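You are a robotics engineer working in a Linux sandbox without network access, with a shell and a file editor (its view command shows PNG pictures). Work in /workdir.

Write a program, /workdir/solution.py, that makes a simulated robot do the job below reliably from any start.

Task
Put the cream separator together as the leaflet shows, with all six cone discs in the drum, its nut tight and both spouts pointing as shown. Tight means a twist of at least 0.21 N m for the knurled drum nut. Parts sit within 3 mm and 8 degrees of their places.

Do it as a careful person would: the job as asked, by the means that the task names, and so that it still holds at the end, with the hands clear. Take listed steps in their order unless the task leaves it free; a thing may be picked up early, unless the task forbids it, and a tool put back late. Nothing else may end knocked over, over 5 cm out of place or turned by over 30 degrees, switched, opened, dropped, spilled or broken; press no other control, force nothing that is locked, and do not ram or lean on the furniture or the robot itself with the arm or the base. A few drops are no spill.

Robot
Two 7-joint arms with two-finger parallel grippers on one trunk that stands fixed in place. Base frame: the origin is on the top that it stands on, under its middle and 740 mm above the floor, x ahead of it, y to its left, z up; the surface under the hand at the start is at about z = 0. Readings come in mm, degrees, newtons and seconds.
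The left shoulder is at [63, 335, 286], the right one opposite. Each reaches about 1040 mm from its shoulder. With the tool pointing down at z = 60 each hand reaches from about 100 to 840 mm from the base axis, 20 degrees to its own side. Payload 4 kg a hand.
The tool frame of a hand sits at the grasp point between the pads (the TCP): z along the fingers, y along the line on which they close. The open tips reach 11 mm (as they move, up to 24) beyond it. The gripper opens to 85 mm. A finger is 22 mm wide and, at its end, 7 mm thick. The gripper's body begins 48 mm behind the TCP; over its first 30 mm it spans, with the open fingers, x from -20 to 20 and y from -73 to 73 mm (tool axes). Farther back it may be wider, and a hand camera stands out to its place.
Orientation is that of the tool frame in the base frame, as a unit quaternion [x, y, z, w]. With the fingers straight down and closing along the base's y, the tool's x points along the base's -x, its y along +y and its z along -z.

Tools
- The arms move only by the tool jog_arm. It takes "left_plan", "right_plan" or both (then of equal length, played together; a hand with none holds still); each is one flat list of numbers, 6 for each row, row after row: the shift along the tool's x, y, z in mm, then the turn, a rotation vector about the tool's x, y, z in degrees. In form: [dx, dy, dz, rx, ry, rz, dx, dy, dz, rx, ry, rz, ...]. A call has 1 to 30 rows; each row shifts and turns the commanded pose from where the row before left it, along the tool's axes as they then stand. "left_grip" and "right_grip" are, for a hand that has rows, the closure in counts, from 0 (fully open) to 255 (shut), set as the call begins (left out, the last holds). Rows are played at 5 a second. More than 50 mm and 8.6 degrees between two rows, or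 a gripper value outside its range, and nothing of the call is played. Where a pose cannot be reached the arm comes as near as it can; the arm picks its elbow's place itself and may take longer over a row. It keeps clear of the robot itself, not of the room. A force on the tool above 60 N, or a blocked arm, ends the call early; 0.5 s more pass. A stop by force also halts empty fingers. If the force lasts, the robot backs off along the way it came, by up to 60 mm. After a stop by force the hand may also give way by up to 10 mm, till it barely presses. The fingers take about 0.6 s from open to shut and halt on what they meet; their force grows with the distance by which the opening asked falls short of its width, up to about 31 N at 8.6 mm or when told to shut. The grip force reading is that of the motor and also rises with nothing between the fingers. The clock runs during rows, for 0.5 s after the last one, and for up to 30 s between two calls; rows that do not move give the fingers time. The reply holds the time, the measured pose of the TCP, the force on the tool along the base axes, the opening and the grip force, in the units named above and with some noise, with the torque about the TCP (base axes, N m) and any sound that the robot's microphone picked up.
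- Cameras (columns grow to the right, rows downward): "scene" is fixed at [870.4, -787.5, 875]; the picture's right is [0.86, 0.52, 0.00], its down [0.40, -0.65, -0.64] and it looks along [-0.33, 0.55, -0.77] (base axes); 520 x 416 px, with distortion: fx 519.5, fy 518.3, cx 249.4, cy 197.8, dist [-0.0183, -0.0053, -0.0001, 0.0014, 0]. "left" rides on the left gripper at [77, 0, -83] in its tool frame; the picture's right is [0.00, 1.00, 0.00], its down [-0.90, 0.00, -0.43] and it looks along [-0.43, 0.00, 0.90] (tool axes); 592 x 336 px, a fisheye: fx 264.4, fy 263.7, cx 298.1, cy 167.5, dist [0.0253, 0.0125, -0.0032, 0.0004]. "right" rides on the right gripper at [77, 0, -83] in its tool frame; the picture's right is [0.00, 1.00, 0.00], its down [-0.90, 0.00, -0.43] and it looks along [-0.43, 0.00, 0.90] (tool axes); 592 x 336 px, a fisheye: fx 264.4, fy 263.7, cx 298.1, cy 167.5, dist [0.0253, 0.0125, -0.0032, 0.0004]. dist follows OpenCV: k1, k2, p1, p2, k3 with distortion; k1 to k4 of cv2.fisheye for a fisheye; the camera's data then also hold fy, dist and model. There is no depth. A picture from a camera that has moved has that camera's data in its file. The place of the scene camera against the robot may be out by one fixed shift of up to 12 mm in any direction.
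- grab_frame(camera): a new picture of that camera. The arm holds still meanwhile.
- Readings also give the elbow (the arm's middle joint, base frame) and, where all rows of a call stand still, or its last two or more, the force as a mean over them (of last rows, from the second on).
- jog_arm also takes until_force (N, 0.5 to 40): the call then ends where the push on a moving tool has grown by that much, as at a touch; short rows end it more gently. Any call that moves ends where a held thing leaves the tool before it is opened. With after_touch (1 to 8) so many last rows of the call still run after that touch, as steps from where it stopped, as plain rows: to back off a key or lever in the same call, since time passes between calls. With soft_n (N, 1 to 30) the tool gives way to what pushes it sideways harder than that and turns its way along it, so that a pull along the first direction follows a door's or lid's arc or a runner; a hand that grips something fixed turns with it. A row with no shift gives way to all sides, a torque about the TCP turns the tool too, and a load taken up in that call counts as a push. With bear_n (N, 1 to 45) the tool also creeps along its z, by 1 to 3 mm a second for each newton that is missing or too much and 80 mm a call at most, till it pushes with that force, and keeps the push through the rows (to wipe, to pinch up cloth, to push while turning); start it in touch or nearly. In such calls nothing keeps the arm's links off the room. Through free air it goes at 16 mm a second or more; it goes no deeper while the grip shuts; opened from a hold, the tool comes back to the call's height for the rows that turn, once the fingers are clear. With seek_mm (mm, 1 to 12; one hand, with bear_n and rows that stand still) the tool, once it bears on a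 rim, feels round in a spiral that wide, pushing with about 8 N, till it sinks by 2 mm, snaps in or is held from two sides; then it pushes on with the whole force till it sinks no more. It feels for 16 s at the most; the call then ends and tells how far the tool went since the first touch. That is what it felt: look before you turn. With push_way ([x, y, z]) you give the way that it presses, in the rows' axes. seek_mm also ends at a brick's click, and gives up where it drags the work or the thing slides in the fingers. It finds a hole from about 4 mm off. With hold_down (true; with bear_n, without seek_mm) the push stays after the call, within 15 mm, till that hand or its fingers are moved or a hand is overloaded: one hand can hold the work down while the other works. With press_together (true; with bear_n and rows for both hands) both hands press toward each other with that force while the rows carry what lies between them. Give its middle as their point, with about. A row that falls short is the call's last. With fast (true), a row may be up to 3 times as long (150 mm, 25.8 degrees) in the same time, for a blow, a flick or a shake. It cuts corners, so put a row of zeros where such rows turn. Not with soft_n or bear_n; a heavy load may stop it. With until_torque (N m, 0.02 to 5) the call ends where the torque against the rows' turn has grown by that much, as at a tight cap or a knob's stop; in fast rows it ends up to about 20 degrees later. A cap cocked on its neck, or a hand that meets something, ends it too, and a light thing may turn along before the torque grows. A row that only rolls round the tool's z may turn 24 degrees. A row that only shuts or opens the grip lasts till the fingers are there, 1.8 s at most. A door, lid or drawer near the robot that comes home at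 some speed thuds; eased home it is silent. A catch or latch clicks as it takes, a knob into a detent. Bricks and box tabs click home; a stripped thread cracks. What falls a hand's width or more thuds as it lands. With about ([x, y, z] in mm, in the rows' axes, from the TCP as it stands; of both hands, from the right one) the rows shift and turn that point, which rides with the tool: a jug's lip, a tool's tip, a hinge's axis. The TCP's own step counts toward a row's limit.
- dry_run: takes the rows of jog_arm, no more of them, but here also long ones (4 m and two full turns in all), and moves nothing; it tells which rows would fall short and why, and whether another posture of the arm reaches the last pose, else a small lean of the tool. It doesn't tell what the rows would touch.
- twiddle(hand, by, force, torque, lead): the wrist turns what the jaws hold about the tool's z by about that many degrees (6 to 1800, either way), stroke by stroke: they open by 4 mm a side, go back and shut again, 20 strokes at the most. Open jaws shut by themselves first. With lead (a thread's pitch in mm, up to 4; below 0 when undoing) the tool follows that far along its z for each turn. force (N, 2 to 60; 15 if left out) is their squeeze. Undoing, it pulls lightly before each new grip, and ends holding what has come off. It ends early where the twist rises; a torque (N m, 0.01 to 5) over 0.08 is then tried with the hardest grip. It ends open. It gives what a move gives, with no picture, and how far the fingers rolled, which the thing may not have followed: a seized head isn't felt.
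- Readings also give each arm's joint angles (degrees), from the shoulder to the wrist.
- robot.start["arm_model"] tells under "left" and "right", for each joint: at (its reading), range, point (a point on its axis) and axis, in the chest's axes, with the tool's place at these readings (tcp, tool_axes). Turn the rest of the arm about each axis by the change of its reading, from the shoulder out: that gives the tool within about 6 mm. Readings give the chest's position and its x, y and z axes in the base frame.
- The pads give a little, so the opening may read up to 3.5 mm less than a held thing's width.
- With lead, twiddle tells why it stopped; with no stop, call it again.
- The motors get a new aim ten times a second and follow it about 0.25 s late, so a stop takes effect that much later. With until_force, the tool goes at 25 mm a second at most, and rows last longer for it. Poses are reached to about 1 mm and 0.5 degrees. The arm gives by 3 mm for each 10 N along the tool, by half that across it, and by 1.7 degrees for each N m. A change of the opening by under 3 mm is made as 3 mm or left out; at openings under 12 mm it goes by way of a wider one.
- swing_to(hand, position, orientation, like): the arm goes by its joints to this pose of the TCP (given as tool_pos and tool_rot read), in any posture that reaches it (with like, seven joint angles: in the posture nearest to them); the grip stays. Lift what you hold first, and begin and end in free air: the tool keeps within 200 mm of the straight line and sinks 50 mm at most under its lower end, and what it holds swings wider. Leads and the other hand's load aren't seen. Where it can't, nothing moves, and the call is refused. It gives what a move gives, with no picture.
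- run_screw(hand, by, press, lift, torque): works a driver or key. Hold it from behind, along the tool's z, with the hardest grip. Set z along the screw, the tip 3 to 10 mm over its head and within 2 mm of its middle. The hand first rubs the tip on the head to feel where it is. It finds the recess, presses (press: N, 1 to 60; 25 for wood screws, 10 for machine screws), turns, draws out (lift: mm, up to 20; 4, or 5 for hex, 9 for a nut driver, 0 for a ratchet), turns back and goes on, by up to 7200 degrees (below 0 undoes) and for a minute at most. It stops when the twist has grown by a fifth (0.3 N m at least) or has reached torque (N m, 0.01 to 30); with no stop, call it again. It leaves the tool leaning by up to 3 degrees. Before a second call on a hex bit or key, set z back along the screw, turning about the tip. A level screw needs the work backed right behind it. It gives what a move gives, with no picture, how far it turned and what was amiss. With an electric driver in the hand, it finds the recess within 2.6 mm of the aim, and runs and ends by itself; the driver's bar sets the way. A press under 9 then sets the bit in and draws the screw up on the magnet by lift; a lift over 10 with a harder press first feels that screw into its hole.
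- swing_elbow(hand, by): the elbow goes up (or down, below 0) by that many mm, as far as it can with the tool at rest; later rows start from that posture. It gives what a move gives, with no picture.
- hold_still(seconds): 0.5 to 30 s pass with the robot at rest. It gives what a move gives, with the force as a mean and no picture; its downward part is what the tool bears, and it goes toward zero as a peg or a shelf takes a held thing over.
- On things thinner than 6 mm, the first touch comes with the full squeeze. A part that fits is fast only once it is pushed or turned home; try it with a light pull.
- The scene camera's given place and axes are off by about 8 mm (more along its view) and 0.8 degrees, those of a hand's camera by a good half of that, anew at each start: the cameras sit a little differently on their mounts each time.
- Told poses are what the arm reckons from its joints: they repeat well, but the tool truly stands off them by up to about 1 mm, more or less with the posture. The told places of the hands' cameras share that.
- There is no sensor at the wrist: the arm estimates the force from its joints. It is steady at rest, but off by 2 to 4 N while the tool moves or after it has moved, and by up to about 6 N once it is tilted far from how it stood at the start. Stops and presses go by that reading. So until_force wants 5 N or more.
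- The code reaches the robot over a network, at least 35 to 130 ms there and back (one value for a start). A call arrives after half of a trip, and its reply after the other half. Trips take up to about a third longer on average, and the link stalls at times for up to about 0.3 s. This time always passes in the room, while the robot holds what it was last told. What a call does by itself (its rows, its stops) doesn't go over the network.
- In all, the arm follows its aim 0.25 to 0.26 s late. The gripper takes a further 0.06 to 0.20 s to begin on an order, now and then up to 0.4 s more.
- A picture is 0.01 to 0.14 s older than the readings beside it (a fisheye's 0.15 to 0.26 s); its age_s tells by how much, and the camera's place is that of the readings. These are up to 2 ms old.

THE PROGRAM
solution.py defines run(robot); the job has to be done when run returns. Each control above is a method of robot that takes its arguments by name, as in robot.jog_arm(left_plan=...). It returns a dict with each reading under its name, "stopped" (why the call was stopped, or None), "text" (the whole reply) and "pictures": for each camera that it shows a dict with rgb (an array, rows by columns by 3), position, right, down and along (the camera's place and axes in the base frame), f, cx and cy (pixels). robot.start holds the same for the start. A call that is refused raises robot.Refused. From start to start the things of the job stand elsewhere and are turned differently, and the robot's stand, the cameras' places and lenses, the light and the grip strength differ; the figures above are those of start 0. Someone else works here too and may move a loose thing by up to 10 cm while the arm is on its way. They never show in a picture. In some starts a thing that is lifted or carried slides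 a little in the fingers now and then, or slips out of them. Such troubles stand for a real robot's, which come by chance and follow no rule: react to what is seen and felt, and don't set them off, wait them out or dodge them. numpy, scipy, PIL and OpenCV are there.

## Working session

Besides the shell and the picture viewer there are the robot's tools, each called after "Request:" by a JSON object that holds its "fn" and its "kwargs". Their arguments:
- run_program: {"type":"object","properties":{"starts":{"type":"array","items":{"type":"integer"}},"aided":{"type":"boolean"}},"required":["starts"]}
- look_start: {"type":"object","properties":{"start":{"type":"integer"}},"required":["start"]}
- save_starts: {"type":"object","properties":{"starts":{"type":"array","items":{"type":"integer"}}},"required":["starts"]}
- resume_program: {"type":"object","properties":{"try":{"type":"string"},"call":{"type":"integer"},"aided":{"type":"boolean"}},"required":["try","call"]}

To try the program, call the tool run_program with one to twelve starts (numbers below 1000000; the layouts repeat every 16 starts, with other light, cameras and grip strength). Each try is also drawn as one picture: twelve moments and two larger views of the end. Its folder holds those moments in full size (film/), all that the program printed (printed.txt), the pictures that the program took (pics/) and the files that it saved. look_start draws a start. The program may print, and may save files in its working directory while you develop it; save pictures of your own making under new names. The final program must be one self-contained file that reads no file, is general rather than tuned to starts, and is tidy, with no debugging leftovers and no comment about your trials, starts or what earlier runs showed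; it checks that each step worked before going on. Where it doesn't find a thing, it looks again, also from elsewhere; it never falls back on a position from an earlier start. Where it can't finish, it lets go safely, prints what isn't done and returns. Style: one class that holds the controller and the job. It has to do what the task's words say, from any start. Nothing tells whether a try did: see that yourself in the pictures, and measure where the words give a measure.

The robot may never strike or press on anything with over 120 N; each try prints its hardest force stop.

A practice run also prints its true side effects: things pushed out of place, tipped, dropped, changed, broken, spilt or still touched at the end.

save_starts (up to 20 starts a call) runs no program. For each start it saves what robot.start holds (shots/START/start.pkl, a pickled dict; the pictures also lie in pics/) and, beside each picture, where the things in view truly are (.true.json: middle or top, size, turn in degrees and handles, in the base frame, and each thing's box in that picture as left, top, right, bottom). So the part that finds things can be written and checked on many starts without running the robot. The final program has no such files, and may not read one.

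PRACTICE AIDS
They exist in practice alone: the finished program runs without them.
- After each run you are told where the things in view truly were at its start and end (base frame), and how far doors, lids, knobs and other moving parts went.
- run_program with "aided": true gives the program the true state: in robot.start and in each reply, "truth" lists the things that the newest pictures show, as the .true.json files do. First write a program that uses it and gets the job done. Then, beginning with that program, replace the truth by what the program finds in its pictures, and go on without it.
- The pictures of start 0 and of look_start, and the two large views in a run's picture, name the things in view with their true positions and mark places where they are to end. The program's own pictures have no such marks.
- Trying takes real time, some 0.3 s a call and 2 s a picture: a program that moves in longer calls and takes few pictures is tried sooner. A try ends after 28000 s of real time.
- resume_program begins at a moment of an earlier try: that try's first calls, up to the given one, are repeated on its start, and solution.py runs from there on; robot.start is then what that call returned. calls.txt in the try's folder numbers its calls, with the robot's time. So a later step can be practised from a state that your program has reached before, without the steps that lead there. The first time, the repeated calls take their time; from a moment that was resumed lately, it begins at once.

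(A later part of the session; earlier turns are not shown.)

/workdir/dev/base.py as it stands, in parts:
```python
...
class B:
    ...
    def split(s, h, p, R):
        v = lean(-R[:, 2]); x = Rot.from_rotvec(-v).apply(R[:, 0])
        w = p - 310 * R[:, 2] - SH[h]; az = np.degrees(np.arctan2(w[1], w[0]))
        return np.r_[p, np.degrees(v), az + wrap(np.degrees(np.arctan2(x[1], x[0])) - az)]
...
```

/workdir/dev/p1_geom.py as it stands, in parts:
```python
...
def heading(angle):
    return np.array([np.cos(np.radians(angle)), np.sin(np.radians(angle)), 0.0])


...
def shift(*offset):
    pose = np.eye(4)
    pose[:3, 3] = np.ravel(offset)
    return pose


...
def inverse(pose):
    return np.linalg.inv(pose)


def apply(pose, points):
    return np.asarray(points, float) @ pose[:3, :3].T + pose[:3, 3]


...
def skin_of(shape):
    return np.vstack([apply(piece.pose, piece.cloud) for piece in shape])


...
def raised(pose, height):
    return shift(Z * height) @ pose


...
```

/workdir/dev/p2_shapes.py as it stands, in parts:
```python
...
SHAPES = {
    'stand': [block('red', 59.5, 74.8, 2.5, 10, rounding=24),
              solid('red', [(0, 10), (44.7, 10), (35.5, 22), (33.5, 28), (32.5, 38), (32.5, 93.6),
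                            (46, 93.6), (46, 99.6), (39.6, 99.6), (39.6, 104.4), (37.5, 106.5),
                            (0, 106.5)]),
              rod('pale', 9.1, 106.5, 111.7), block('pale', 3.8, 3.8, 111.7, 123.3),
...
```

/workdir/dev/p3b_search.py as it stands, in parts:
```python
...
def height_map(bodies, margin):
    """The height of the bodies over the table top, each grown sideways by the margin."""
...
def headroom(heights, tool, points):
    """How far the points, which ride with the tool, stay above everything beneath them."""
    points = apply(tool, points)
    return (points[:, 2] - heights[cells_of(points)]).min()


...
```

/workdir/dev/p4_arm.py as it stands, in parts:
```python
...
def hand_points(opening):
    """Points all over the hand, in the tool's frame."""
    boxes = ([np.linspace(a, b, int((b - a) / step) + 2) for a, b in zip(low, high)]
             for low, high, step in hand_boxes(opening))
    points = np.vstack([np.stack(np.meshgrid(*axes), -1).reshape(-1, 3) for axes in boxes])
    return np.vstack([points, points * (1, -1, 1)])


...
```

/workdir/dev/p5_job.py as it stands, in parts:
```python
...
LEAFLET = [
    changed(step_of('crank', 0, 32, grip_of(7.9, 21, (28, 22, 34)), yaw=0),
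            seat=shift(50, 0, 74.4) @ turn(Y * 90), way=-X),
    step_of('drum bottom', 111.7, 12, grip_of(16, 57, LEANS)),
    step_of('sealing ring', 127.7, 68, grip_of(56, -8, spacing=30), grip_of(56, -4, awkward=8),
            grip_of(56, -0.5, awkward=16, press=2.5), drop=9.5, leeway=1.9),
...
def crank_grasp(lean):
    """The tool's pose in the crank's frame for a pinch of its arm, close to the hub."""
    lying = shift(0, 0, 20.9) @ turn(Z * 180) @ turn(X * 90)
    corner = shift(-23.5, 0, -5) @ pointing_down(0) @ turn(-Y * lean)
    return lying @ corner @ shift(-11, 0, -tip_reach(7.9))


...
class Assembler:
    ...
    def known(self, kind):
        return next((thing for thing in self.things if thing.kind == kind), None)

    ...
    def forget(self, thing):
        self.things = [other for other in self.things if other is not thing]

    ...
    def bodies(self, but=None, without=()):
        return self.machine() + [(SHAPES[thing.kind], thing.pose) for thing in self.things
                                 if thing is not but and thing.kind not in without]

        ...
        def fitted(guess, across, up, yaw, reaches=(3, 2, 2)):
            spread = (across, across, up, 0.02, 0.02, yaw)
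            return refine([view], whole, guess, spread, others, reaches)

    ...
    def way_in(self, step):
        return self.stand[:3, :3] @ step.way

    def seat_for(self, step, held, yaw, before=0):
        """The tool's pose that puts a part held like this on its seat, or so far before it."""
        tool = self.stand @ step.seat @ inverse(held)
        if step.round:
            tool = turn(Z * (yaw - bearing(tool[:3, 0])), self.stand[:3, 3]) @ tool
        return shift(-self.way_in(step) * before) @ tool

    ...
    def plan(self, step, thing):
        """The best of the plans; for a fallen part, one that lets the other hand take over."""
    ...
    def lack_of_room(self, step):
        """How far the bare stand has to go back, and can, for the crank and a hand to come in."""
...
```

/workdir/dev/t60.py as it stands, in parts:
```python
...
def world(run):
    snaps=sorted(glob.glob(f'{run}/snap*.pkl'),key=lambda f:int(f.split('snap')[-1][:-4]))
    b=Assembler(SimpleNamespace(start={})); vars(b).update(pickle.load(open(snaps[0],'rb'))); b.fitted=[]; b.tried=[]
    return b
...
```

Request:
{"fn": "run_program", "kwargs": {"starts": [227,228,229,230,231,232,233,234,235,236,237,238]}}

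```text
start 227: the program ran to its end; ended at 687 s after 365 calls; force stops 0; side effects: none; picture: runs/065_start227/film.png
truly, at the start (base frame, mm): separator stand middle [510.0, -180.0, 62.0], turned 89.0 degrees; crank middle [442.0, 52.0, 21.0], turned 101.0 degrees; drum bottom middle [668.0, -244.0, 42.0], turned -31.0 degrees; sealing ring middle [520.0, -403.0, 24.0], turned 88.0 degrees; cone disc middle [677.0, -494.0, 29.0], turned 88.0 degrees; cone disc middle [680.0, -409.0, 29.0], turned 88.0 degrees; cone disc middle [683.0, -324.0, 29.0], turned 88.0 degrees; cone disc middle [597.0, -491.0, 29.0], turned 88.0 degrees; cone disc middle [600.0, -406.0, 29.0], turned 88.0 degrees; cone disc middle [603.0, -321.0, 29.0], turned 88.0 degrees; drum hood middle [523.0, -318.0, 35.0], turned 88.0 degrees; skim milk spout middle [643.0, 117.0, 44.0], turned 51.0 degrees; cream spout middle [538.0, 104.0, 31.0], turned 151.0 degrees; float chamber middle [607.0, 360.0, 27.0], turned 111.0 degrees; float middle [523.0, -599.0, 14.0], turned 124.0 degrees; milk tank middle [430.0, 218.0, 53.0], turned 101.0 degrees
truly, at the end (base frame, mm): separator stand middle [511.0, -180.0, 62.0], turned 88.0 degrees; crank middle [513.0, -108.0, 47.0], turned 88.0 degrees; skim milk spout middle [529.0, -206.0, 134.0], turned 89.0 degrees; cream spout middle [530.0, -179.0, 183.0], turned 89.0 degrees; float chamber middle [511.0, -192.0, 219.0], turned 30.0 degrees; float middle [510.0, -193.0, 224.0], turned 171.0 degrees; milk tank middle [512.0, -192.0, 277.0], turned 70.0 degrees; tap rod middle [512.0, -192.0, 293.0], turned 93.0 degrees; left separator board middle [560.0, -404.0, 22.0], turned 88.0 degrees; separator leaflet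 middle [241.0, -424.0, 133.0], turned 91.0 degrees; right separator board middle [526.0, 160.0, 5.0], turned 101.0 degrees
17 fitted; finished ; t 687.3 ['skim milk spout needed another grip.']

start 228: the program ran to its end; ended at 815 s after 414 calls; force stops 0; side effects: none; picture: runs/065_start228/film.png
truly, at the start (base frame, mm): separator stand middle [520.0, -75.0, 62.0], turned 90.0 degrees; crank middle [422.0, 150.0, 21.0], turned 88.0 degrees; drum bottom middle [471.0, -412.0, 52.0], turned 47.0 degrees; sealing ring middle [515.0, -321.0, 24.0], turned 90.0 degrees; cone disc middle [676.0, -405.0, 29.0], turned 90.0 degrees; cone disc middle [675.0, -320.0, 29.0], turned 90.0 degrees; cone disc middle [675.0, -235.0, 29.0], turned 90.0 degrees; cone disc middle [596.0, -406.0, 29.0], turned 90.0 degrees; cone disc middle [595.0, -321.0, 29.0], turned 90.0 degrees; cone disc middle [595.0, -236.0, 29.0], turned 90.0 degrees; drum hood middle [673.0, -74.0, 25.0], turned 31.0 degrees; skim milk spout middle [632.0, 171.0, 44.0], turned 38.0 degrees; cream spout middle [527.0, 180.0, 31.0], turned 138.0 degrees; float chamber middle [652.0, 369.0, 31.0], turned -144.0 degrees; float middle [410.0, -288.0, 24.0], turned 84.0 degrees; milk tank middle [446.0, 315.0, 53.0], turned 88.0 degrees
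truly, at the end (base frame, mm): separator stand middle [520.0, -75.0, 62.0], turned 90.0 degrees; crank middle [520.0, -2.0, 47.0], turned 91.0 degrees; skim milk spout middle [539.0, -99.0, 134.0], turned 90.0 degrees; cream spout middle [539.0, -73.0, 183.0], turned 90.0 degrees; float chamber middle [520.0, -86.0, 219.0], turned 174.0 degrees; milk tank middle [520.0, -86.0, 277.0], turned 30.0 degrees; tap rod middle [521.0, -86.0, 293.0], turned 101.0 degrees; separator leaflet middle [248.0, -360.0, 133.0], turned 87.0 degrees; left separator board middle [555.0, -321.0, 22.0], turned 90.0 degrees; right separator board middle [527.0, 237.0, 5.0], turned 88.0 degrees
17 fitted; finished ; t 814.6 ['skim milk spout left the fingers.', 'cream spout did not come up.', 'tap was not quite in its place.']

start 229: the program ran to its end; ended at 781 s after 401 calls; force stops 0; side effects: none; picture: runs/065_start229/film.png
truly, at the start (base frame, mm): separator stand middle [509.0, -79.0, 62.0], turned 93.0 degrees; crank middle [431.0, 137.0, 21.0], turned 92.0 degrees; drum bottom middle [401.0, -429.0, 52.0], turned 8.0 degrees; sealing ring middle [505.0, -320.0, 24.0], turned 90.0 degrees; cone disc middle [665.0, -405.0, 29.0], turned 90.0 degrees; cone disc middle [665.0, -320.0, 29.0], turned 90.0 degrees; cone disc middle [665.0, -235.0, 29.0], turned 90.0 degrees; cone disc middle [585.0, -405.0, 29.0], turned 90.0 degrees; cone disc middle [585.0, -320.0, 29.0], turned 90.0 degrees; cone disc middle [585.0, -235.0, 29.0], turned 90.0 degrees; drum hood middle [690.0, -108.0, 25.0], turned 127.0 degrees; skim milk spout middle [638.0, 173.0, 44.0], turned 42.0 degrees; cream spout middle [533.0, 175.0, 31.0], turned 142.0 degrees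; float chamber middle [632.0, 433.0, 26.0], turned 9.0 degrees; float middle [498.0, -436.0, 24.0], turned 54.0 degrees; milk tank middle [491.0, 398.0, 51.0], turned 5.0 degrees
truly, at the end (base frame, mm): separator stand middle [510.0, -79.0, 62.0], turned 93.0 degrees; skim milk spout middle [529.0, -102.0, 134.0], turned 93.0 degrees; cream spout middle [528.0, -75.0, 183.0], turned 94.0 degrees; float chamber middle [510.0, -89.0, 219.0], turned -47.0 degrees; milk tank middle [510.0, -90.0, 277.0], turned -56.0 degrees; tap rod middle [510.0, -90.0, 293.0], turned 103.0 degrees; separator leaflet middle [240.0, -353.0, 133.0], turned 89.0 degrees; left separator board middle [545.0, -320.0, 22.0], turned 90.0 degrees; right separator board middle [529.0, 232.0, 5.0], turned 92.0 degrees
17 fitted; finished ; t 781.4 ['skim milk spout is no longer where it was.']

start 230: the program ran to its end; ended at 702 s after 380 calls; force stops 0; side effects: none; picture: runs/065_start230/film.png
truly, at the start (base frame, mm): separator stand middle [523.0, -171.0, 62.0], turned 81.0 degrees; crank middle [425.0, 33.0, 21.0], turned 92.0 degrees; drum bottom middle [484.0, -522.0, 52.0], turned -19.0 degrees; sealing ring middle [508.0, -421.0, 24.0], turned 91.0 degrees; cone disc middle [670.0, -502.0, 29.0], turned 91.0 degrees; cone disc middle [668.0, -417.0, 29.0], turned 91.0 degrees; cone disc middle [666.0, -332.0, 29.0], turned 91.0 degrees; cone disc middle [590.0, -504.0, 29.0], turned 91.0 degrees; cone disc middle [588.0, -419.0, 29.0], turned 91.0 degrees; cone disc middle [586.0, -334.0, 29.0], turned 91.0 degrees; drum hood middle [561.0, -638.0, 25.0], turned 35.0 degrees; skim milk spout middle [632.0, 70.0, 44.0], turned 42.0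 degrees; cream spout middle [527.0, 71.0, 31.0], turned 142.0 degrees; float chamber middle [647.0, 316.0, 27.0], turned 11.0 degrees; float middle [388.0, -141.0, 14.0], turned 142.0 degrees; milk tank middle [396.0, 271.0, 53.0], turned -57.0 degrees
truly, at the end (base frame, mm): separator stand middle [523.0, -171.0, 62.0], turned 81.0 degrees; crank middle [535.0, -99.0, 47.0], turned 81.0 degrees; skim milk spout middle [538.0, -198.0, 134.0], turned 81.0 degrees; cream spout middle [543.0, -173.0, 183.0], turned 80.0 degrees; float chamber middle [522.0, -182.0, 219.0], turned -5.0 degrees; milk tank middle [523.0, -182.0, 277.0], turned -85.0 degrees; tap rod middle [523.0, -184.0, 293.0], turned 108.0 degrees; left separator board middle [548.0, -420.0, 22.0], turned 91.0 degrees; separator leaflet middle [243.0, -410.0, 133.0], turned 82.0 degrees; right separator board middle [523.0, 128.0, 5.0], turned 92.0 degrees
17 fitted; finished ; t 702.0 ['sealing ring slid in the fingers.', 'skim milk spout needed another grip.']

start 231: the program ran to its end; ended at 689 s after 368 calls; force stops 0; side effects: none; picture: runs/065_start231/film.png
truly, at the start (base frame, mm): separator stand middle [520.0, -76.0, 62.0], turned 104.0 degrees; crank middle [442.0, 171.0, 21.0], turned 88.0 degrees; drum bottom middle [569.0, -479.0, 42.0], turned 50.0 degrees; sealing ring middle [507.0, -311.0, 24.0], turned 87.0 degrees; cone disc middle [662.0, -406.0, 29.0], turned 87.0 degrees; cone disc middle [667.0, -321.0, 29.0], turned 87.0 degrees; cone disc middle [672.0, -236.0, 29.0], turned 87.0 degrees; cone disc middle [582.0, -401.0, 29.0], turned 87.0 degrees; cone disc middle [587.0, -316.0, 29.0], turned 87.0 degrees; cone disc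 middle [592.0, -231.0, 29.0], turned 87.0 degrees; drum hood middle [356.0, 37.0, 25.0], turned 137.0 degrees; skim milk spout middle [652.0, 190.0, 44.0], turned 38.0 degrees; cream spout middle [547.0, 201.0, 31.0], turned 138.0 degrees; float chamber middle [654.0, 438.0, 27.0], turned 12.0 degrees; float middle [397.0, -291.0, 24.0], turned -55.0 degrees; milk tank middle [478.0, 401.0, 53.0], turned 86.0 degrees
truly, at the end (base frame, mm): separator stand middle [520.0, -76.0, 62.0], turned 104.0 degrees; crank middle [503.0, -5.0, 47.0], turned 104.0 degrees; skim milk spout middle [544.0, -95.0, 134.0], turned 104.0 degrees; cream spout middle [538.0, -69.0, 183.0], turned 104.0 degrees; float chamber middle [524.0, -86.0, 219.0], turned -45.0 degrees; milk tank middle [524.0, -87.0, 277.0], turned 11.0 degrees; tap rod middle [525.0, -87.0, 293.0], turned 101.0 degrees; separator leaflet middle [246.0, -366.0, 133.0], turned 88.0 degrees; left separator board middle [547.0, -314.0, 22.0], turned 87.0 degrees; right separator board middle [547.0, 258.0, 5.0], turned 88.0 degrees
17 fitted; finished ; t 688.8 ['tap was not quite in its place.', 'tap was not quite in its place.']

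start 232: the program ran to its end; ended at 694 s after 368 calls; force stops 0; side effects: none; picture: runs/065_start232/film.png
truly, at the start (base frame, mm): separator stand middle [537.0, -175.0, 62.0], turned 83.0 degrees; crank middle [435.0, 71.0, 21.0], turned 86.0 degrees; drum bottom middle [422.0, -587.0, 42.0], turned 158.0 degrees; sealing ring middle [508.0, -410.0, 24.0], turned 88.0 degrees; cone disc middle [666.0, -499.0, 29.0], turned 88.0 degrees; cone disc middle [668.0, -414.0, 29.0], turned 88.0 degrees; cone disc middle [670.0, -329.0, 29.0], turned 88.0 degrees; cone disc middle [586.0, -497.0, 29.0], turned 88.0 degrees; cone disc middle [588.0, -412.0, 29.0], turned 88.0 degrees; cone disc middle [591.0, -327.0, 29.0], turned 88.0 degrees; drum hood middle [679.0, -78.0, 25.0], turned 128.0 degrees; skim milk spout middle [645.0, 82.0, 44.0], turned 36.0 degrees; cream spout middle [541.0, 96.0, 31.0], turned 136.0 degrees; float chamber middle [713.0, 323.0, 26.0], turned -91.0 degrees; float middle [505.0, -600.0, 14.0], turned -81.0 degrees; milk tank middle [503.0, 311.0, 53.0], turned -126.0 degrees
truly, at the end (base frame, mm): separator stand middle [537.0, -175.0, 62.0], turned 83.0 degrees; crank middle [546.0, -103.0, 47.0], turned 83.0 degrees; skim milk spout middle [553.0, -202.0, 134.0], turned 83.0 degrees; cream spout middle [556.0, -175.0, 183.0], turned 83.0 degrees; float chamber middle [536.0, -186.0, 219.0], turned -158.0 degrees; milk tank middle [535.0, -186.0, 277.0], turned 114.0 degrees; tap rod middle [535.0, -186.0, 293.0], turned 108.0 degrees; separator leaflet middle [250.0, -432.0, 133.0], turned 92.0 degrees; left separator board middle [548.0, -411.0, 22.0], turned 88.0 degrees; right separator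 board middle [543.0, 153.0, 5.0], turned 86.0 degrees
17 fitted; finished ; t 693.5 ['skim milk spout needed another grip.']

start 233: the program ran to its end; ended at 736 s after 388 calls; force stops 0; side effects: none; picture: runs/065_start233/film.png
truly, at the start (base frame, mm): separator stand middle [517.0, -174.0, 62.0], turned 96.0 degrees; crank middle [461.0, 62.0, 21.0], turned 89.0 degrees; drum bottom middle [497.0, -504.0, 52.0], turned 86.0 degrees; sealing ring middle [503.0, -419.0, 24.0], turned 86.0 degrees; cone disc middle [657.0, -515.0, 29.0], turned 86.0 degrees; cone disc middle [663.0, -430.0, 29.0], turned 86.0 degrees; cone disc middle [669.0, -346.0, 29.0], turned 86.0 degrees; cone disc middle [577.0, -510.0, 29.0], turned 86.0 degrees; cone disc middle [583.0, -425.0, 29.0], turned 86.0 degrees; cone disc middle [589.0, -340.0, 29.0], turned 86.0 degrees; drum hood middle [509.0, -335.0, 35.0], turned 86.0 degrees; skim milk spout middle [670.0, 87.0, 44.0], turned 39.0 degrees; cream spout middle [565.0, 94.0, 31.0], turned 139.0 degrees; float chamber middle [707.0, 335.0, 27.0], turned 86.0 degrees; float middle [417.0, -527.0, 24.0], turned -153.0 degrees; milk tank middle [560.0, 334.0, 49.0], turned 172.0 degrees
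truly, at the end (base frame, mm): separator stand middle [517.0, -174.0, 62.0], turned 95.0 degrees; crank middle [510.0, -101.0, 47.0], turned 95.0 degrees; skim milk spout middle [538.0, -196.0, 134.0], turned 95.0 degrees; cream spout middle [535.0, -171.0, 183.0], turned 94.0 degrees; float chamber middle [517.0, -185.0, 219.0], turned 55.0 degrees; milk tank middle [518.0, -185.0, 277.0], turned 166.0 degrees; tap rod middle [519.0, -183.0, 293.0], turned 108.0 degrees; left separator board middle [543.0, -422.0, 22.0], turned 86.0 degrees; separator leaflet middle [246.0, -433.0, 133.0], turned 90.0 degrees; right separator board middle [564.0, 151.0, 5.0], turned 89.0 degrees
17 fitted; finished ; t 736.0 ['skim milk spout needed another grip.']

start 234: the program ran to its end; ended at 655 s after 366 calls; force stops 0; side effects: none; picture: runs/065_start234/film.png
truly, at the start (base frame, mm): separator stand middle [520.0, -75.0, 62.0], turned 90.0 degrees; crank middle [429.0, 167.0, 21.0], turned 84.0 degrees; drum bottom middle [512.0, -469.0, 42.0], turned 102.0 degrees; sealing ring middle [502.0, -313.0, 24.0], turned 89.0 degrees; cone disc middle [661.0, -400.0, 29.0], turned 89.0 degrees; cone disc middle [662.0, -315.0, 29.0], turned 89.0 degrees; cone disc middle [664.0, -230.0, 29.0], turned 89.0 degrees; cone disc middle [581.0, -399.0, 29.0], turned 89.0 degrees; cone disc middle [582.0, -314.0, 29.0], turned 89.0 degrees; cone disc middle [584.0, -229.0, 29.0], turned 89.0 degrees; drum hood middle [676.0, -90.0, 25.0], turned 121.0 degrees; skim milk spout middle [640.0, 173.0, 44.0], turned 34.0 degrees; cream spout middle [536.0, 190.0, 31.0], turned 134.0 degrees; float chamber middle [621.0, 381.0, 31.0], turned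 175.0 degrees; float middle [597.0, -486.0, 14.0], turned 27.0 degrees; milk tank middle [468.0, 393.0, 53.0], turned -117.0 degrees
truly, at the end (base frame, mm): separator stand middle [520.0, -75.0, 62.0], turned 90.0 degrees; skim milk spout middle [539.0, -100.0, 134.0], turned 90.0 degrees; cream spout middle [539.0, -73.0, 183.0], turned 90.0 degrees; float chamber middle [521.0, -85.0, 219.0], turned 134.0 degrees; milk tank middle [521.0, -86.0, 277.0], turned 170.0 degrees; tap rod middle [521.0, -86.0, 293.0], turned 103.0 degrees; separator leaflet middle [245.0, -381.0, 133.0], turned 89.0 degrees; left separator board middle [542.0, -313.0, 22.0], turned 89.0 degrees; right separator board middle [540.0, 247.0, 5.0], turned 84.0 degrees
17 fitted; finished ; t 655.4 []

start 235: the program ran to its end; ended at 673 s after 363 calls; force stops 0; side effects: none; picture: runs/065_start235/film.png
truly, at the start (base frame, mm): separator stand middle [520.0, -75.0, 62.0], turned 90.0 degrees; crank middle [453.0, 138.0, 21.0], turned 93.0 degrees; drum bottom middle [545.0, -500.0, 42.0], turned 56.0 degrees; sealing ring middle [505.0, -320.0, 24.0], turned 90.0 degrees; cone disc middle [665.0, -405.0, 29.0], turned 90.0 degrees; cone disc middle [665.0, -320.0, 29.0], turned 90.0 degrees; cone disc middle [665.0, -235.0, 29.0], turned 90.0 degrees; cone disc middle [585.0, -405.0, 29.0], turned 90.0 degrees; cone disc middle [585.0, -320.0, 29.0], turned 90.0 degrees; cone disc middle [585.0, -235.0, 29.0], turned 90.0 degrees; drum hood middle [505.0, -235.0, 35.0], turned 90.0 degrees; skim milk spout middle [696.0, -84.0, 34.0], turned -133.0 degrees; cream spout middle [556.0, 176.0, 31.0], turned 143.0 degrees; float chamber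 middle [712.0, 272.0, 31.0], turned -62.0 degrees; float middle [429.0, -481.0, 14.0], turned 57.0 degrees; milk tank middle [509.0, 417.0, 48.0], turned 122.0 degrees
truly, at the end (base frame, mm): separator stand middle [520.0, -75.0, 62.0], turned 90.0 degrees; crank middle [520.0, -2.0, 47.0], turned 90.0 degrees; skim milk spout middle [538.0, -100.0, 134.0], turned 89.0 degrees; cream spout middle [538.0, -73.0, 183.0], turned 89.0 degrees; float chamber middle [520.0, -86.0, 219.0], turned -105.0 degrees; milk tank middle [521.0, -87.0, 277.0], turned 55.0 degrees; tap rod middle [521.0, -87.0, 293.0], turned 104.0 degrees; separator leaflet middle [263.0, -387.0, 133.0], turned 88.0 degrees; left separator board middle [545.0, -320.0, 22.0], turned 90.0 degrees; right separator board middle [551.0, 233.0, 5.0], turned 93.0 degrees
17 fitted; finished ; t 673.1 []

start 236: the program ran to its end; ended at 657 s after 348 calls; force stops 0; side effects: none; picture: runs/065_start236/film.png
truly, at the start (base frame, mm): separator stand middle [529.0, 26.0, 62.0], turned 86.0 degrees; crank middle [430.0, 251.0, 21.0], turned 90.0 degrees; drum bottom middle [574.0, -398.0, 42.0], turned -52.0 degrees; sealing ring middle [505.0, -220.0, 24.0], turned 90.0 degrees; cone disc middle [665.0, -305.0, 29.0], turned 90.0 degrees; cone disc middle [665.0, -220.0, 29.0], turned 90.0 degrees; cone disc middle [665.0, -135.0, 29.0], turned 90.0 degrees; cone disc middle [585.0, -305.0, 29.0], turned 90.0 degrees; cone disc middle [585.0, -220.0, 29.0], turned 90.0 degrees; cone disc middle [585.0, -135.0, 29.0], turned 90.0 degrees; drum hood middle [364.0, 94.0, 25.0], turned 24.0 degrees; skim milk spout middle [639.0, 279.0, 44.0], turned 40.0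 degrees; cream spout middle [534.0, 285.0, 31.0], turned 140.0 degrees; float chamber middle [680.0, 491.0, 28.0], turned -143.0 degrees; float middle [455.0, -382.0, 14.0], turned 14.0 degrees; milk tank middle [477.0, 480.0, 53.0], turned 8.0 degrees
truly, at the end (base frame, mm): separator stand middle [529.0, 26.0, 62.0], turned 86.0 degrees; crank middle [535.0, 98.0, 47.0], turned 86.0 degrees; skim milk spout middle [547.0, 0.0, 134.0], turned 86.0 degrees; cream spout middle [548.0, 26.0, 183.0], turned 86.0 degrees; float chamber middle [528.0, 15.0, 219.0], turned 136.0 degrees; milk tank middle [528.0, 14.0, 277.0], turned -60.0 degrees; tap rod middle [528.0, 14.0, 293.0], turned 115.0 degrees; right separator board middle [532.0, 342.0, 5.0], turned 90.0 degrees; separator leaflet middle [245.0, -240.0, 133.0], turned 98.0 degrees; left separator board middle [545.0, -220.0, 22.0], turned 90.0 degrees
17 fitted; finished ; t 656.7 []

start 237: the program ran to its end; ended at 706 s after 373 calls; force stops 0; side effects: none; picture: runs/065_start237/film.png
truly, at the start (base frame, mm): separator stand middle [520.0, -175.0, 62.0], turned 90.0 degrees; crank middle [434.0, 34.0, 21.0], turned 92.0 degrees; drum bottom middle [512.0, -603.0, 42.0], turned -6.0 degrees; sealing ring middle [503.0, -447.0, 24.0], turned 96.0 degrees; cone disc middle [671.0, -515.0, 29.0], turned 96.0 degrees; cone disc middle [662.0, -430.0, 29.0], turned 96.0 degrees; cone disc middle [654.0, -346.0, 29.0], turned 96.0 degrees; cone disc middle [592.0, -523.0, 29.0], turned 96.0 degrees; cone disc middle [583.0, -439.0, 29.0], turned 96.0 degrees; cone disc middle [574.0, -354.0, 29.0], turned 96.0 degrees; drum hood middle [686.0, -139.0, 25.0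], turned -30.0 degrees; skim milk spout middle [642.0, 68.0, 44.0], turned 42.0 degrees; cream spout middle [537.0, 71.0, 31.0], turned 142.0 degrees; float chamber middle [683.0, 230.0, 31.0], turned 77.0 degrees; float middle [649.0, -255.0, 14.0], turned -116.0 degrees; milk tank middle [383.0, 280.0, 49.0], turned -129.0 degrees
truly, at the end (base frame, mm): separator stand middle [482.0, -238.0, 62.0], turned 90.0 degrees; crank middle [483.0, -165.0, 47.0], turned 90.0 degrees; skim milk spout middle [501.0, -263.0, 134.0], turned 89.0 degrees; cream spout middle [501.0, -236.0, 183.0], turned 89.0 degrees; float chamber middle [482.0, -249.0, 219.0], turned 25.0 degrees; float middle [482.0, -250.0, 224.0], turned -120.0 degrees; milk tank middle [482.0, -249.0, 277.0], turned -117.0 degrees; tap rod middle [482.0, -247.0, 293.0], turned 102.0 degrees; left separator board middle [543.0, -443.0, 22.0], turned 96.0 degrees; separator leaflet middle [241.0, -479.0, 133.0], turned 91.0 degrees; right separator board middle [533.0, 127.0, 5.0], turned 92.0 degrees
17 fitted; finished ; t 706.0 ['stand did not show past the crank.', 'skim milk spout needed another grip.']

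start 238: the program ran to its end; ended at 681 s after 366 calls; force stops 0; side effects: none; picture: runs/065_start238/film.png
truly, at the start (base frame, mm): separator stand middle [518.0, -127.0, 62.0], turned 96.0 degrees; crank middle [435.0, 108.0, 21.0], turned 83.0 degrees; drum bottom middle [626.0, -534.0, 42.0], turned -5.0 degrees; sealing ring middle [502.0, -350.0, 24.0], turned 89.0 degrees; cone disc middle [661.0, -437.0, 29.0], turned 89.0 degrees; cone disc middle [662.0, -352.0, 29.0], turned 89.0 degrees; cone disc middle [663.0, -267.0, 29.0], turned 89.0 degrees; cone disc middle [581.0, -436.0, 29.0], turned 89.0 degrees; cone disc middle [582.0, -351.0, 29.0], turned 89.0 degrees; cone disc middle [583.0, -266.0, 29.0], turned 89.0 degrees; drum hood middle [655.0, -55.0, 25.0], turned 144.0 degrees; skim milk spout middle [646.0, 112.0, 44.0], turned 33.0 degrees; cream spout middle [543.0, 130.0, 31.0], turned 133.0 degrees; float chamber middle [627.0, 319.0, 31.0], turned -99.0 degrees; float middle [437.0, -549.0, 14.0], turned -179.0 degrees; milk tank middle [447.0, 362.0, 51.0], turned -58.0 degrees
truly, at the end (base frame, mm): separator stand middle [518.0, -127.0, 62.0], turned 96.0 degrees; crank middle [511.0, -54.0, 47.0], turned 96.0 degrees; skim milk spout middle [539.0, -149.0, 134.0], turned 95.0 degrees; cream spout middle [537.0, -123.0, 183.0], turned 94.0 degrees; float chamber middle [518.0, -139.0, 219.0], turned -99.0 degrees; milk tank middle [519.0, -138.0, 277.0], turned -78.0 degrees; tap rod middle [518.0, -138.0, 293.0], turned 98.0 degrees; separator leaflet middle [244.0, -384.0, 133.0], turned 88.0 degrees; left separator board middle [542.0, -350.0, 22.0], turned 89.0 degrees; right separator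 board middle [547.0, 186.0, 5.0], turned 83.0 degrees
17 fitted; finished ; t 680.7 ['skim milk spout needed another grip.']
```

```bash
cd /workdir/dev; sed -n '/^-- 0 crank/,/^-- 1 /p' ../runs/065_start237/log.txt | sed 's/  */ /g' | cut -c1-200 | head -40; grep -h "seems\|Giving\|not clear" ../runs/065_*/log.txt; for r in ../runs/065_*; do echo -n "${r: -3} "; grep "check" $r/log.txt | grep -o "misfit [0-9.]*" | awk '{printf "%s ", $2}'; echo; done
```

```text
-- 0 crank
 plan left merit 52.5 wide 26 grip 7.9/21 lean 90 [439.6 19.6 42.1] z[-26.9 -0.9] yaw 1.9
 fit crank 0.92 [461.8 -0.9 20.2] z[-2. 57.3] yaw -178.0
 moved 0.5 loc p0032_l_crank []
 push short -0.0 off [ 0.3 0.6 -0. ] F [1.3, -0.5, -0.3] n 34
 shut 8.2
 picked l pos [438.8, 20.3, 75.1] open 8.2 36.9 q [23, 56, -14, 68, -3, 79, -34] elb -5 n 37
 push short 0.6 off [0.6 1.1 0.6] F [-0.5, 0.1, 0.1] n 40
 held 0.55 d [-0.1 0.2 -0.2] [0.2 0.4 0.4] open 8.2 p0041_l_crank [] [520.4 -88.6 80. ]
 stand 0.00 d [0. 0. 0.] drift [ 519.8 -186.6] yaw 89.9 []
 stand 0.58 d [-38.4 -63. -0. ] drift [0. 0.] yaw 89.7 []
Trying again: the stand did not show past the crank.
 trouble l pos [471.0, 451.4, 301.1] open 8.2 37.2 q [-35, 19, -25, 86, 8, 76, 8] elb -6 n 46
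 []
== snap 46 t=128.4 cpu=50 trouble
-- 0 crank
 push short 0.7 off [ 1.1 -0. 0.7] F [0.0, 1.4, 1.1] n 49
 held 0.56 d [ 0.1 0. -0.1] [-0. 0.1 -0. ] open 8.2 p0050_l_crank [] [ 483. -152.7 80.2]
 stand 0.64 d [ 0.6 -0.3 0.3] drift [ 0.3 -0.2] yaw 89.7 []
 push short 1.9 off [ 0.2 1.9 -0.4] F [-2.0, 4.1, 1.9] n 52
 stand 0.61 d [ 0.1 0.4 -0.1] drift [0.2 0.1] yaw 89.6 []
 check 0.70 [-0.2 -0.5 0.7] z[ 2.1 -0.1] yaw 0.1 misfit 1.3 abs [ 1.1 50.8] p0055_l_crank []
== snap 55 t=146.2 cpu=50 crank
-- 1 drum bottom
227 1.6 0.5 0.6 0.4 0.1 0.7 1.0 1.3 1.9 0.5 7.8 0.3 1.3 0.5 1.1 1.1 1.7 0.5 
228 1.6 0.9 0.8 0.8 0.7 1.5 1.3 2.7 2.4 1.2 7.8 0.2 0.8 0.5 1.6 0.6 1.5 5.2 0.8 
229 1.3 0.5 1.0 0.4 0.5 1.7 2.4 2.6 2.4 1.5 7.4 0.5 1.1 0.9 1.0 0.8 0.4 0.3 
230 1.4 0.7 0.9 0.8 0.4 0.5 0.4 0.7 0.6 0.9 7.0 0.4 1.0 1.2 0.9 0.8 2.3 1.9 
231 1.4 0.4 1.2 0.4 1.0 0.6 1.5 1.9 1.8 0.3 7.6 0.3 0.7 0.8 0.5 0.3 0.7 5.6 2.3 0.5 
232 1.5 0.4 0.7 0.6 0.7 0.9 0.4 1.1 1.4 0.5 7.7 0.2 1.0 0.6 1.1 0.9 0.8 0.6 
233 1.4 0.9 1.2 0.5 0.6 0.7 1.3 0.8 1.4 0.6 8.1 0.2 0.5 1.0 1.4 0.3 0.3 1.5 
234 1.3 0.4 0.7 0.6 0.8 0.7 0.9 0.6 0.8 0.6 7.8 0.3 0.4 0.7 1.2 0.4 0.7 0.5 
235 1.8 0.6 1.0 0.5 0.8 0.7 1.1 2.0 1.5 0.4 8.5 0.3 1.2 0.6 0.9 0.5 1.6 0.4 
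236 1.4 0.6 0.8 0.6 0.6 0.7 1.0 1.1 1.6 0.6 8.2 0.4 0.2 0.5 1.1 0.7 0.8 0.4 
237 1.3 0.5 1.5 0.5 0.6 0.8 1.3 1.9 2.9 1.2 7.6 0.6 0.6 0.5 0.5 0.8 0.8 1.6 
238 1.3 0.7 0.7 0.6 0.7 2.0 1.8 1.9 2.3 1.0 7.5 0.3 0.6 0.8 1.1 0.3 0.3 0.9 
```

```bash
cd /workdir/dev; export OMP_NUM_THREADS=1 OPENBLAS_NUM_THREADS=1; cat > t73.py <<'E'
"""random shifts of the stand to free places: is there room for the crank, or can it be made; do all later plans exist"""
exec(open('t60.py').read().split("if __name__")[0])
import time
def clear(b,step,m=3):
    grip, around = step.grips[0], b.bodies(b.known('crank'))[1:]
    held = inverse(crank_grasp(grip.leans[0]))
    body = np.vstack([hand_points(grip.width), apply(held, skin_of(SHAPES["crank"]))])
    points = np.vstack([apply(raised(b.seat_for(step, held, 0, before), up), body) for before, up in ((0, 0), (step.entry + 3, 0), (step.entry + 15, 5))])
    return headroom(height_map(around,m),np.eye(4),points)>2
runs={}
for run in sorted(glob.glob('/workdir/runs/06[35]_start*')+glob.glob('/workdir/runs/05[78]_start*')):
    runs[int(run.split('start')[1])%16]=run
part=int(sys.argv[1]); N=int(sys.argv[2])
for lay in range(part,16,2):
    run=runs[lay]; rng=np.random.default_rng(lay); b=world(run); s0=b.stand; things=list(b.things); step=LEAFLET[0]
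    if lay==14: s0=world('/workdir/runs/058_start174').stand
    free=height_map(b.bodies()[1:],4); res=[]
    while len(res)<N:
        d=heading(rng.uniform(0,360))*rng.uniform(55,100); b.stand=shift(d)@s0; b.things=list(things); b.fitted=[]
        if headroom(free,b.stand,skin_of(SHAPES['stand']))<-1: continue
        tag='ok'
        if not clear(b,step):
            k=b.lack_of_room(step); tag=f'slide{k}' if k else 'STUCK'
            b.stand=shift(b.way_in(step)*k)@b.stand
        bad=[]
        for st in LEAFLET:
            th=b.known(st.kind)
            if st.kind!='cone disc' or True:
                p=b.plan(st,th)
                if p is None: bad.append(st.kind.upper())
                elif not p.direct and st.kind!='skim milk spout': bad.append(st.kind)
                if p: b.hand=p.hand
            b.forget(th); b.fitted.append(st)
        res.append(tag)
        if bad or tag=='STUCK': print(lay,d[:2].round(),tag,bad,flush=True)
    print('layout',lay,s0[:2,3].round(),res,flush=True)
E
python3 t73.py 0 8 > /tmp/a0.txt 2>&1 & python3 t73.py 1 8 > /tmp/a1.txt 2>&1; wait; cat /tmp/a0.txt /tmp/a1.txt
```

```text
layout 0 [ 527. -189.] ['slide75', 'slide85', 'slide60', 'slide85', 'slide95', 'slide80', 'slide70', 'slide75']
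2 [-57. -24.] ok ['crank']
2 [-78.  35.] slide35 ['crank']
2 [-74.  39.] slide40 ['crank']
layout 2 [ 520. -186.] ['slide80', 'slide65', 'slide95', 'ok', 'slide35', 'slide40', 'slide45', 'slide70']
4 [-56. -45.] ok ['crank']
4 [-82.  38.] slide40 ['crank']
4 [-77.   1.] ok ['crank']
4 [-98.  -0.] ok ['crank']
4 [-83. -12.] ok ['crank']
layout 4 [520. -86.] ['ok', 'slide40', 'slide80', 'ok', 'ok', 'slide55', 'ok', 'slide100']
layout 6 [ 521. -182.] ['ok', 'slide45', 'slide20', 'slide30', 'slide85', 'slide70', 'slide70', 'ok']
layout 8 [ 536. -186.] ['slide70', 'slide65', 'ok', 'slide55', 'slide45', 'slide70', 'slide30', 'ok']
10 [-88.  44.] ok ['crank']
10 [54. 70.] STUCK ['crank']
10 [61. 74.] STUCK ['crank']
layout 10 [521. -86.] ['ok', 'STUCK', 'STUCK', 'slide65', 'slide55', 'slide50', 'slide25', 'slide25']
12 [-38.  53.] STUCK ['crank']
12 [52. 41.] STUCK []
12 [-54.  35.] STUCK ['crank']
12 [59. 67.] STUCK ['crank']
12 [54. 62.] STUCK ['crank']
layout 12 [528.  14.] ['slide120', 'slide55', 'STUCK', 'STUCK', 'slide105', 'STUCK', 'STUCK', 'STUCK']
14 [-79.  17.] ok ['crank']
14 [-63.  46.] slide35 ['crank']
14 [-93.  22.] ok ['crank']
14 [-79.  17.] ok ['crank']
layout 14 [ 520. -137.] ['ok', 'slide35', 'slide80', 'ok', 'ok', 'slide45', 'slide60', 'ok']
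1 [-98.  -7.] ok ['crank']
1 [-99.   9.] ok ['crank']
layout 1 [550. -84.] ['ok', 'slide65', 'ok', 'slide75', 'slide70', 'slide60', 'ok', 'ok']
3 [-62.   8.] ok ['crank']
3 [-61.  49.] slide40 ['crank']
3 [-74.  34.] slide30 ['crank']
3 [-88.  16.] ok ['crank']
layout 3 [ 510. -191.] ['ok', 'ok', 'ok', 'slide40', 'slide30', 'slide65', 'slide50', 'ok']
5 [-68.  -7.] ok ['crank']
5 [68. 24.] STUCK []
5 [-48.  31.] slide35 ['crank']
5 [-91.  39.] slide45 ['crank']
5 [-60.  48.] slide55 ['crank']
5 [-63. -23.] ok ['crank']
5 [-75.  -2.] ok ['crank']
layout 5 [510. -90.] ['ok', 'STUCK', 'slide35', 'slide45', 'slide55', 'ok', 'slide95', 'ok']
7 [-29.  90.] slide100 ['crank']
7 [-80.  -2.] STUCK ['crank']
layout 7 [523. -86.] ['slide100', 'ok', 'slide70', 'slide70', 'STUCK', 'ok', 'slide40', 'ok']
9 [-58.   5.] ok ['crank']
layout 9 [ 517. -184.] ['ok', 'ok', 'ok', 'ok', 'slide65', 'slide70', 'slide75', 'ok']
11 [58. 78.] STUCK ['crank']
11 [59. 69.] STUCK ['crank']
11 [-72. -25.] ok ['crank']
layout 11 [519. -86.] ['slide60', 'ok', 'STUCK', 'slide30', 'slide65', 'STUCK', 'ok', 'slide75']
13 [-46.  48.] STUCK []
13 [43. 68.] STUCK ['crank']
layout 13 [ 520. -187.] ['ok', 'slide100', 'slide100', 'slide90', 'ok', 'STUCK', 'STUCK', 'ok']
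15 [-95.  26.] slide40 ['crank']
15 [-95. -21.] ok ['crank']
15 [-96.  20.] slide35 ['crank']
layout 15 [530. -88.] ['slide60', 'slide40', 'slide20', 'slide55', 'ok', 'slide100', 'slide35', 'slide75']
```

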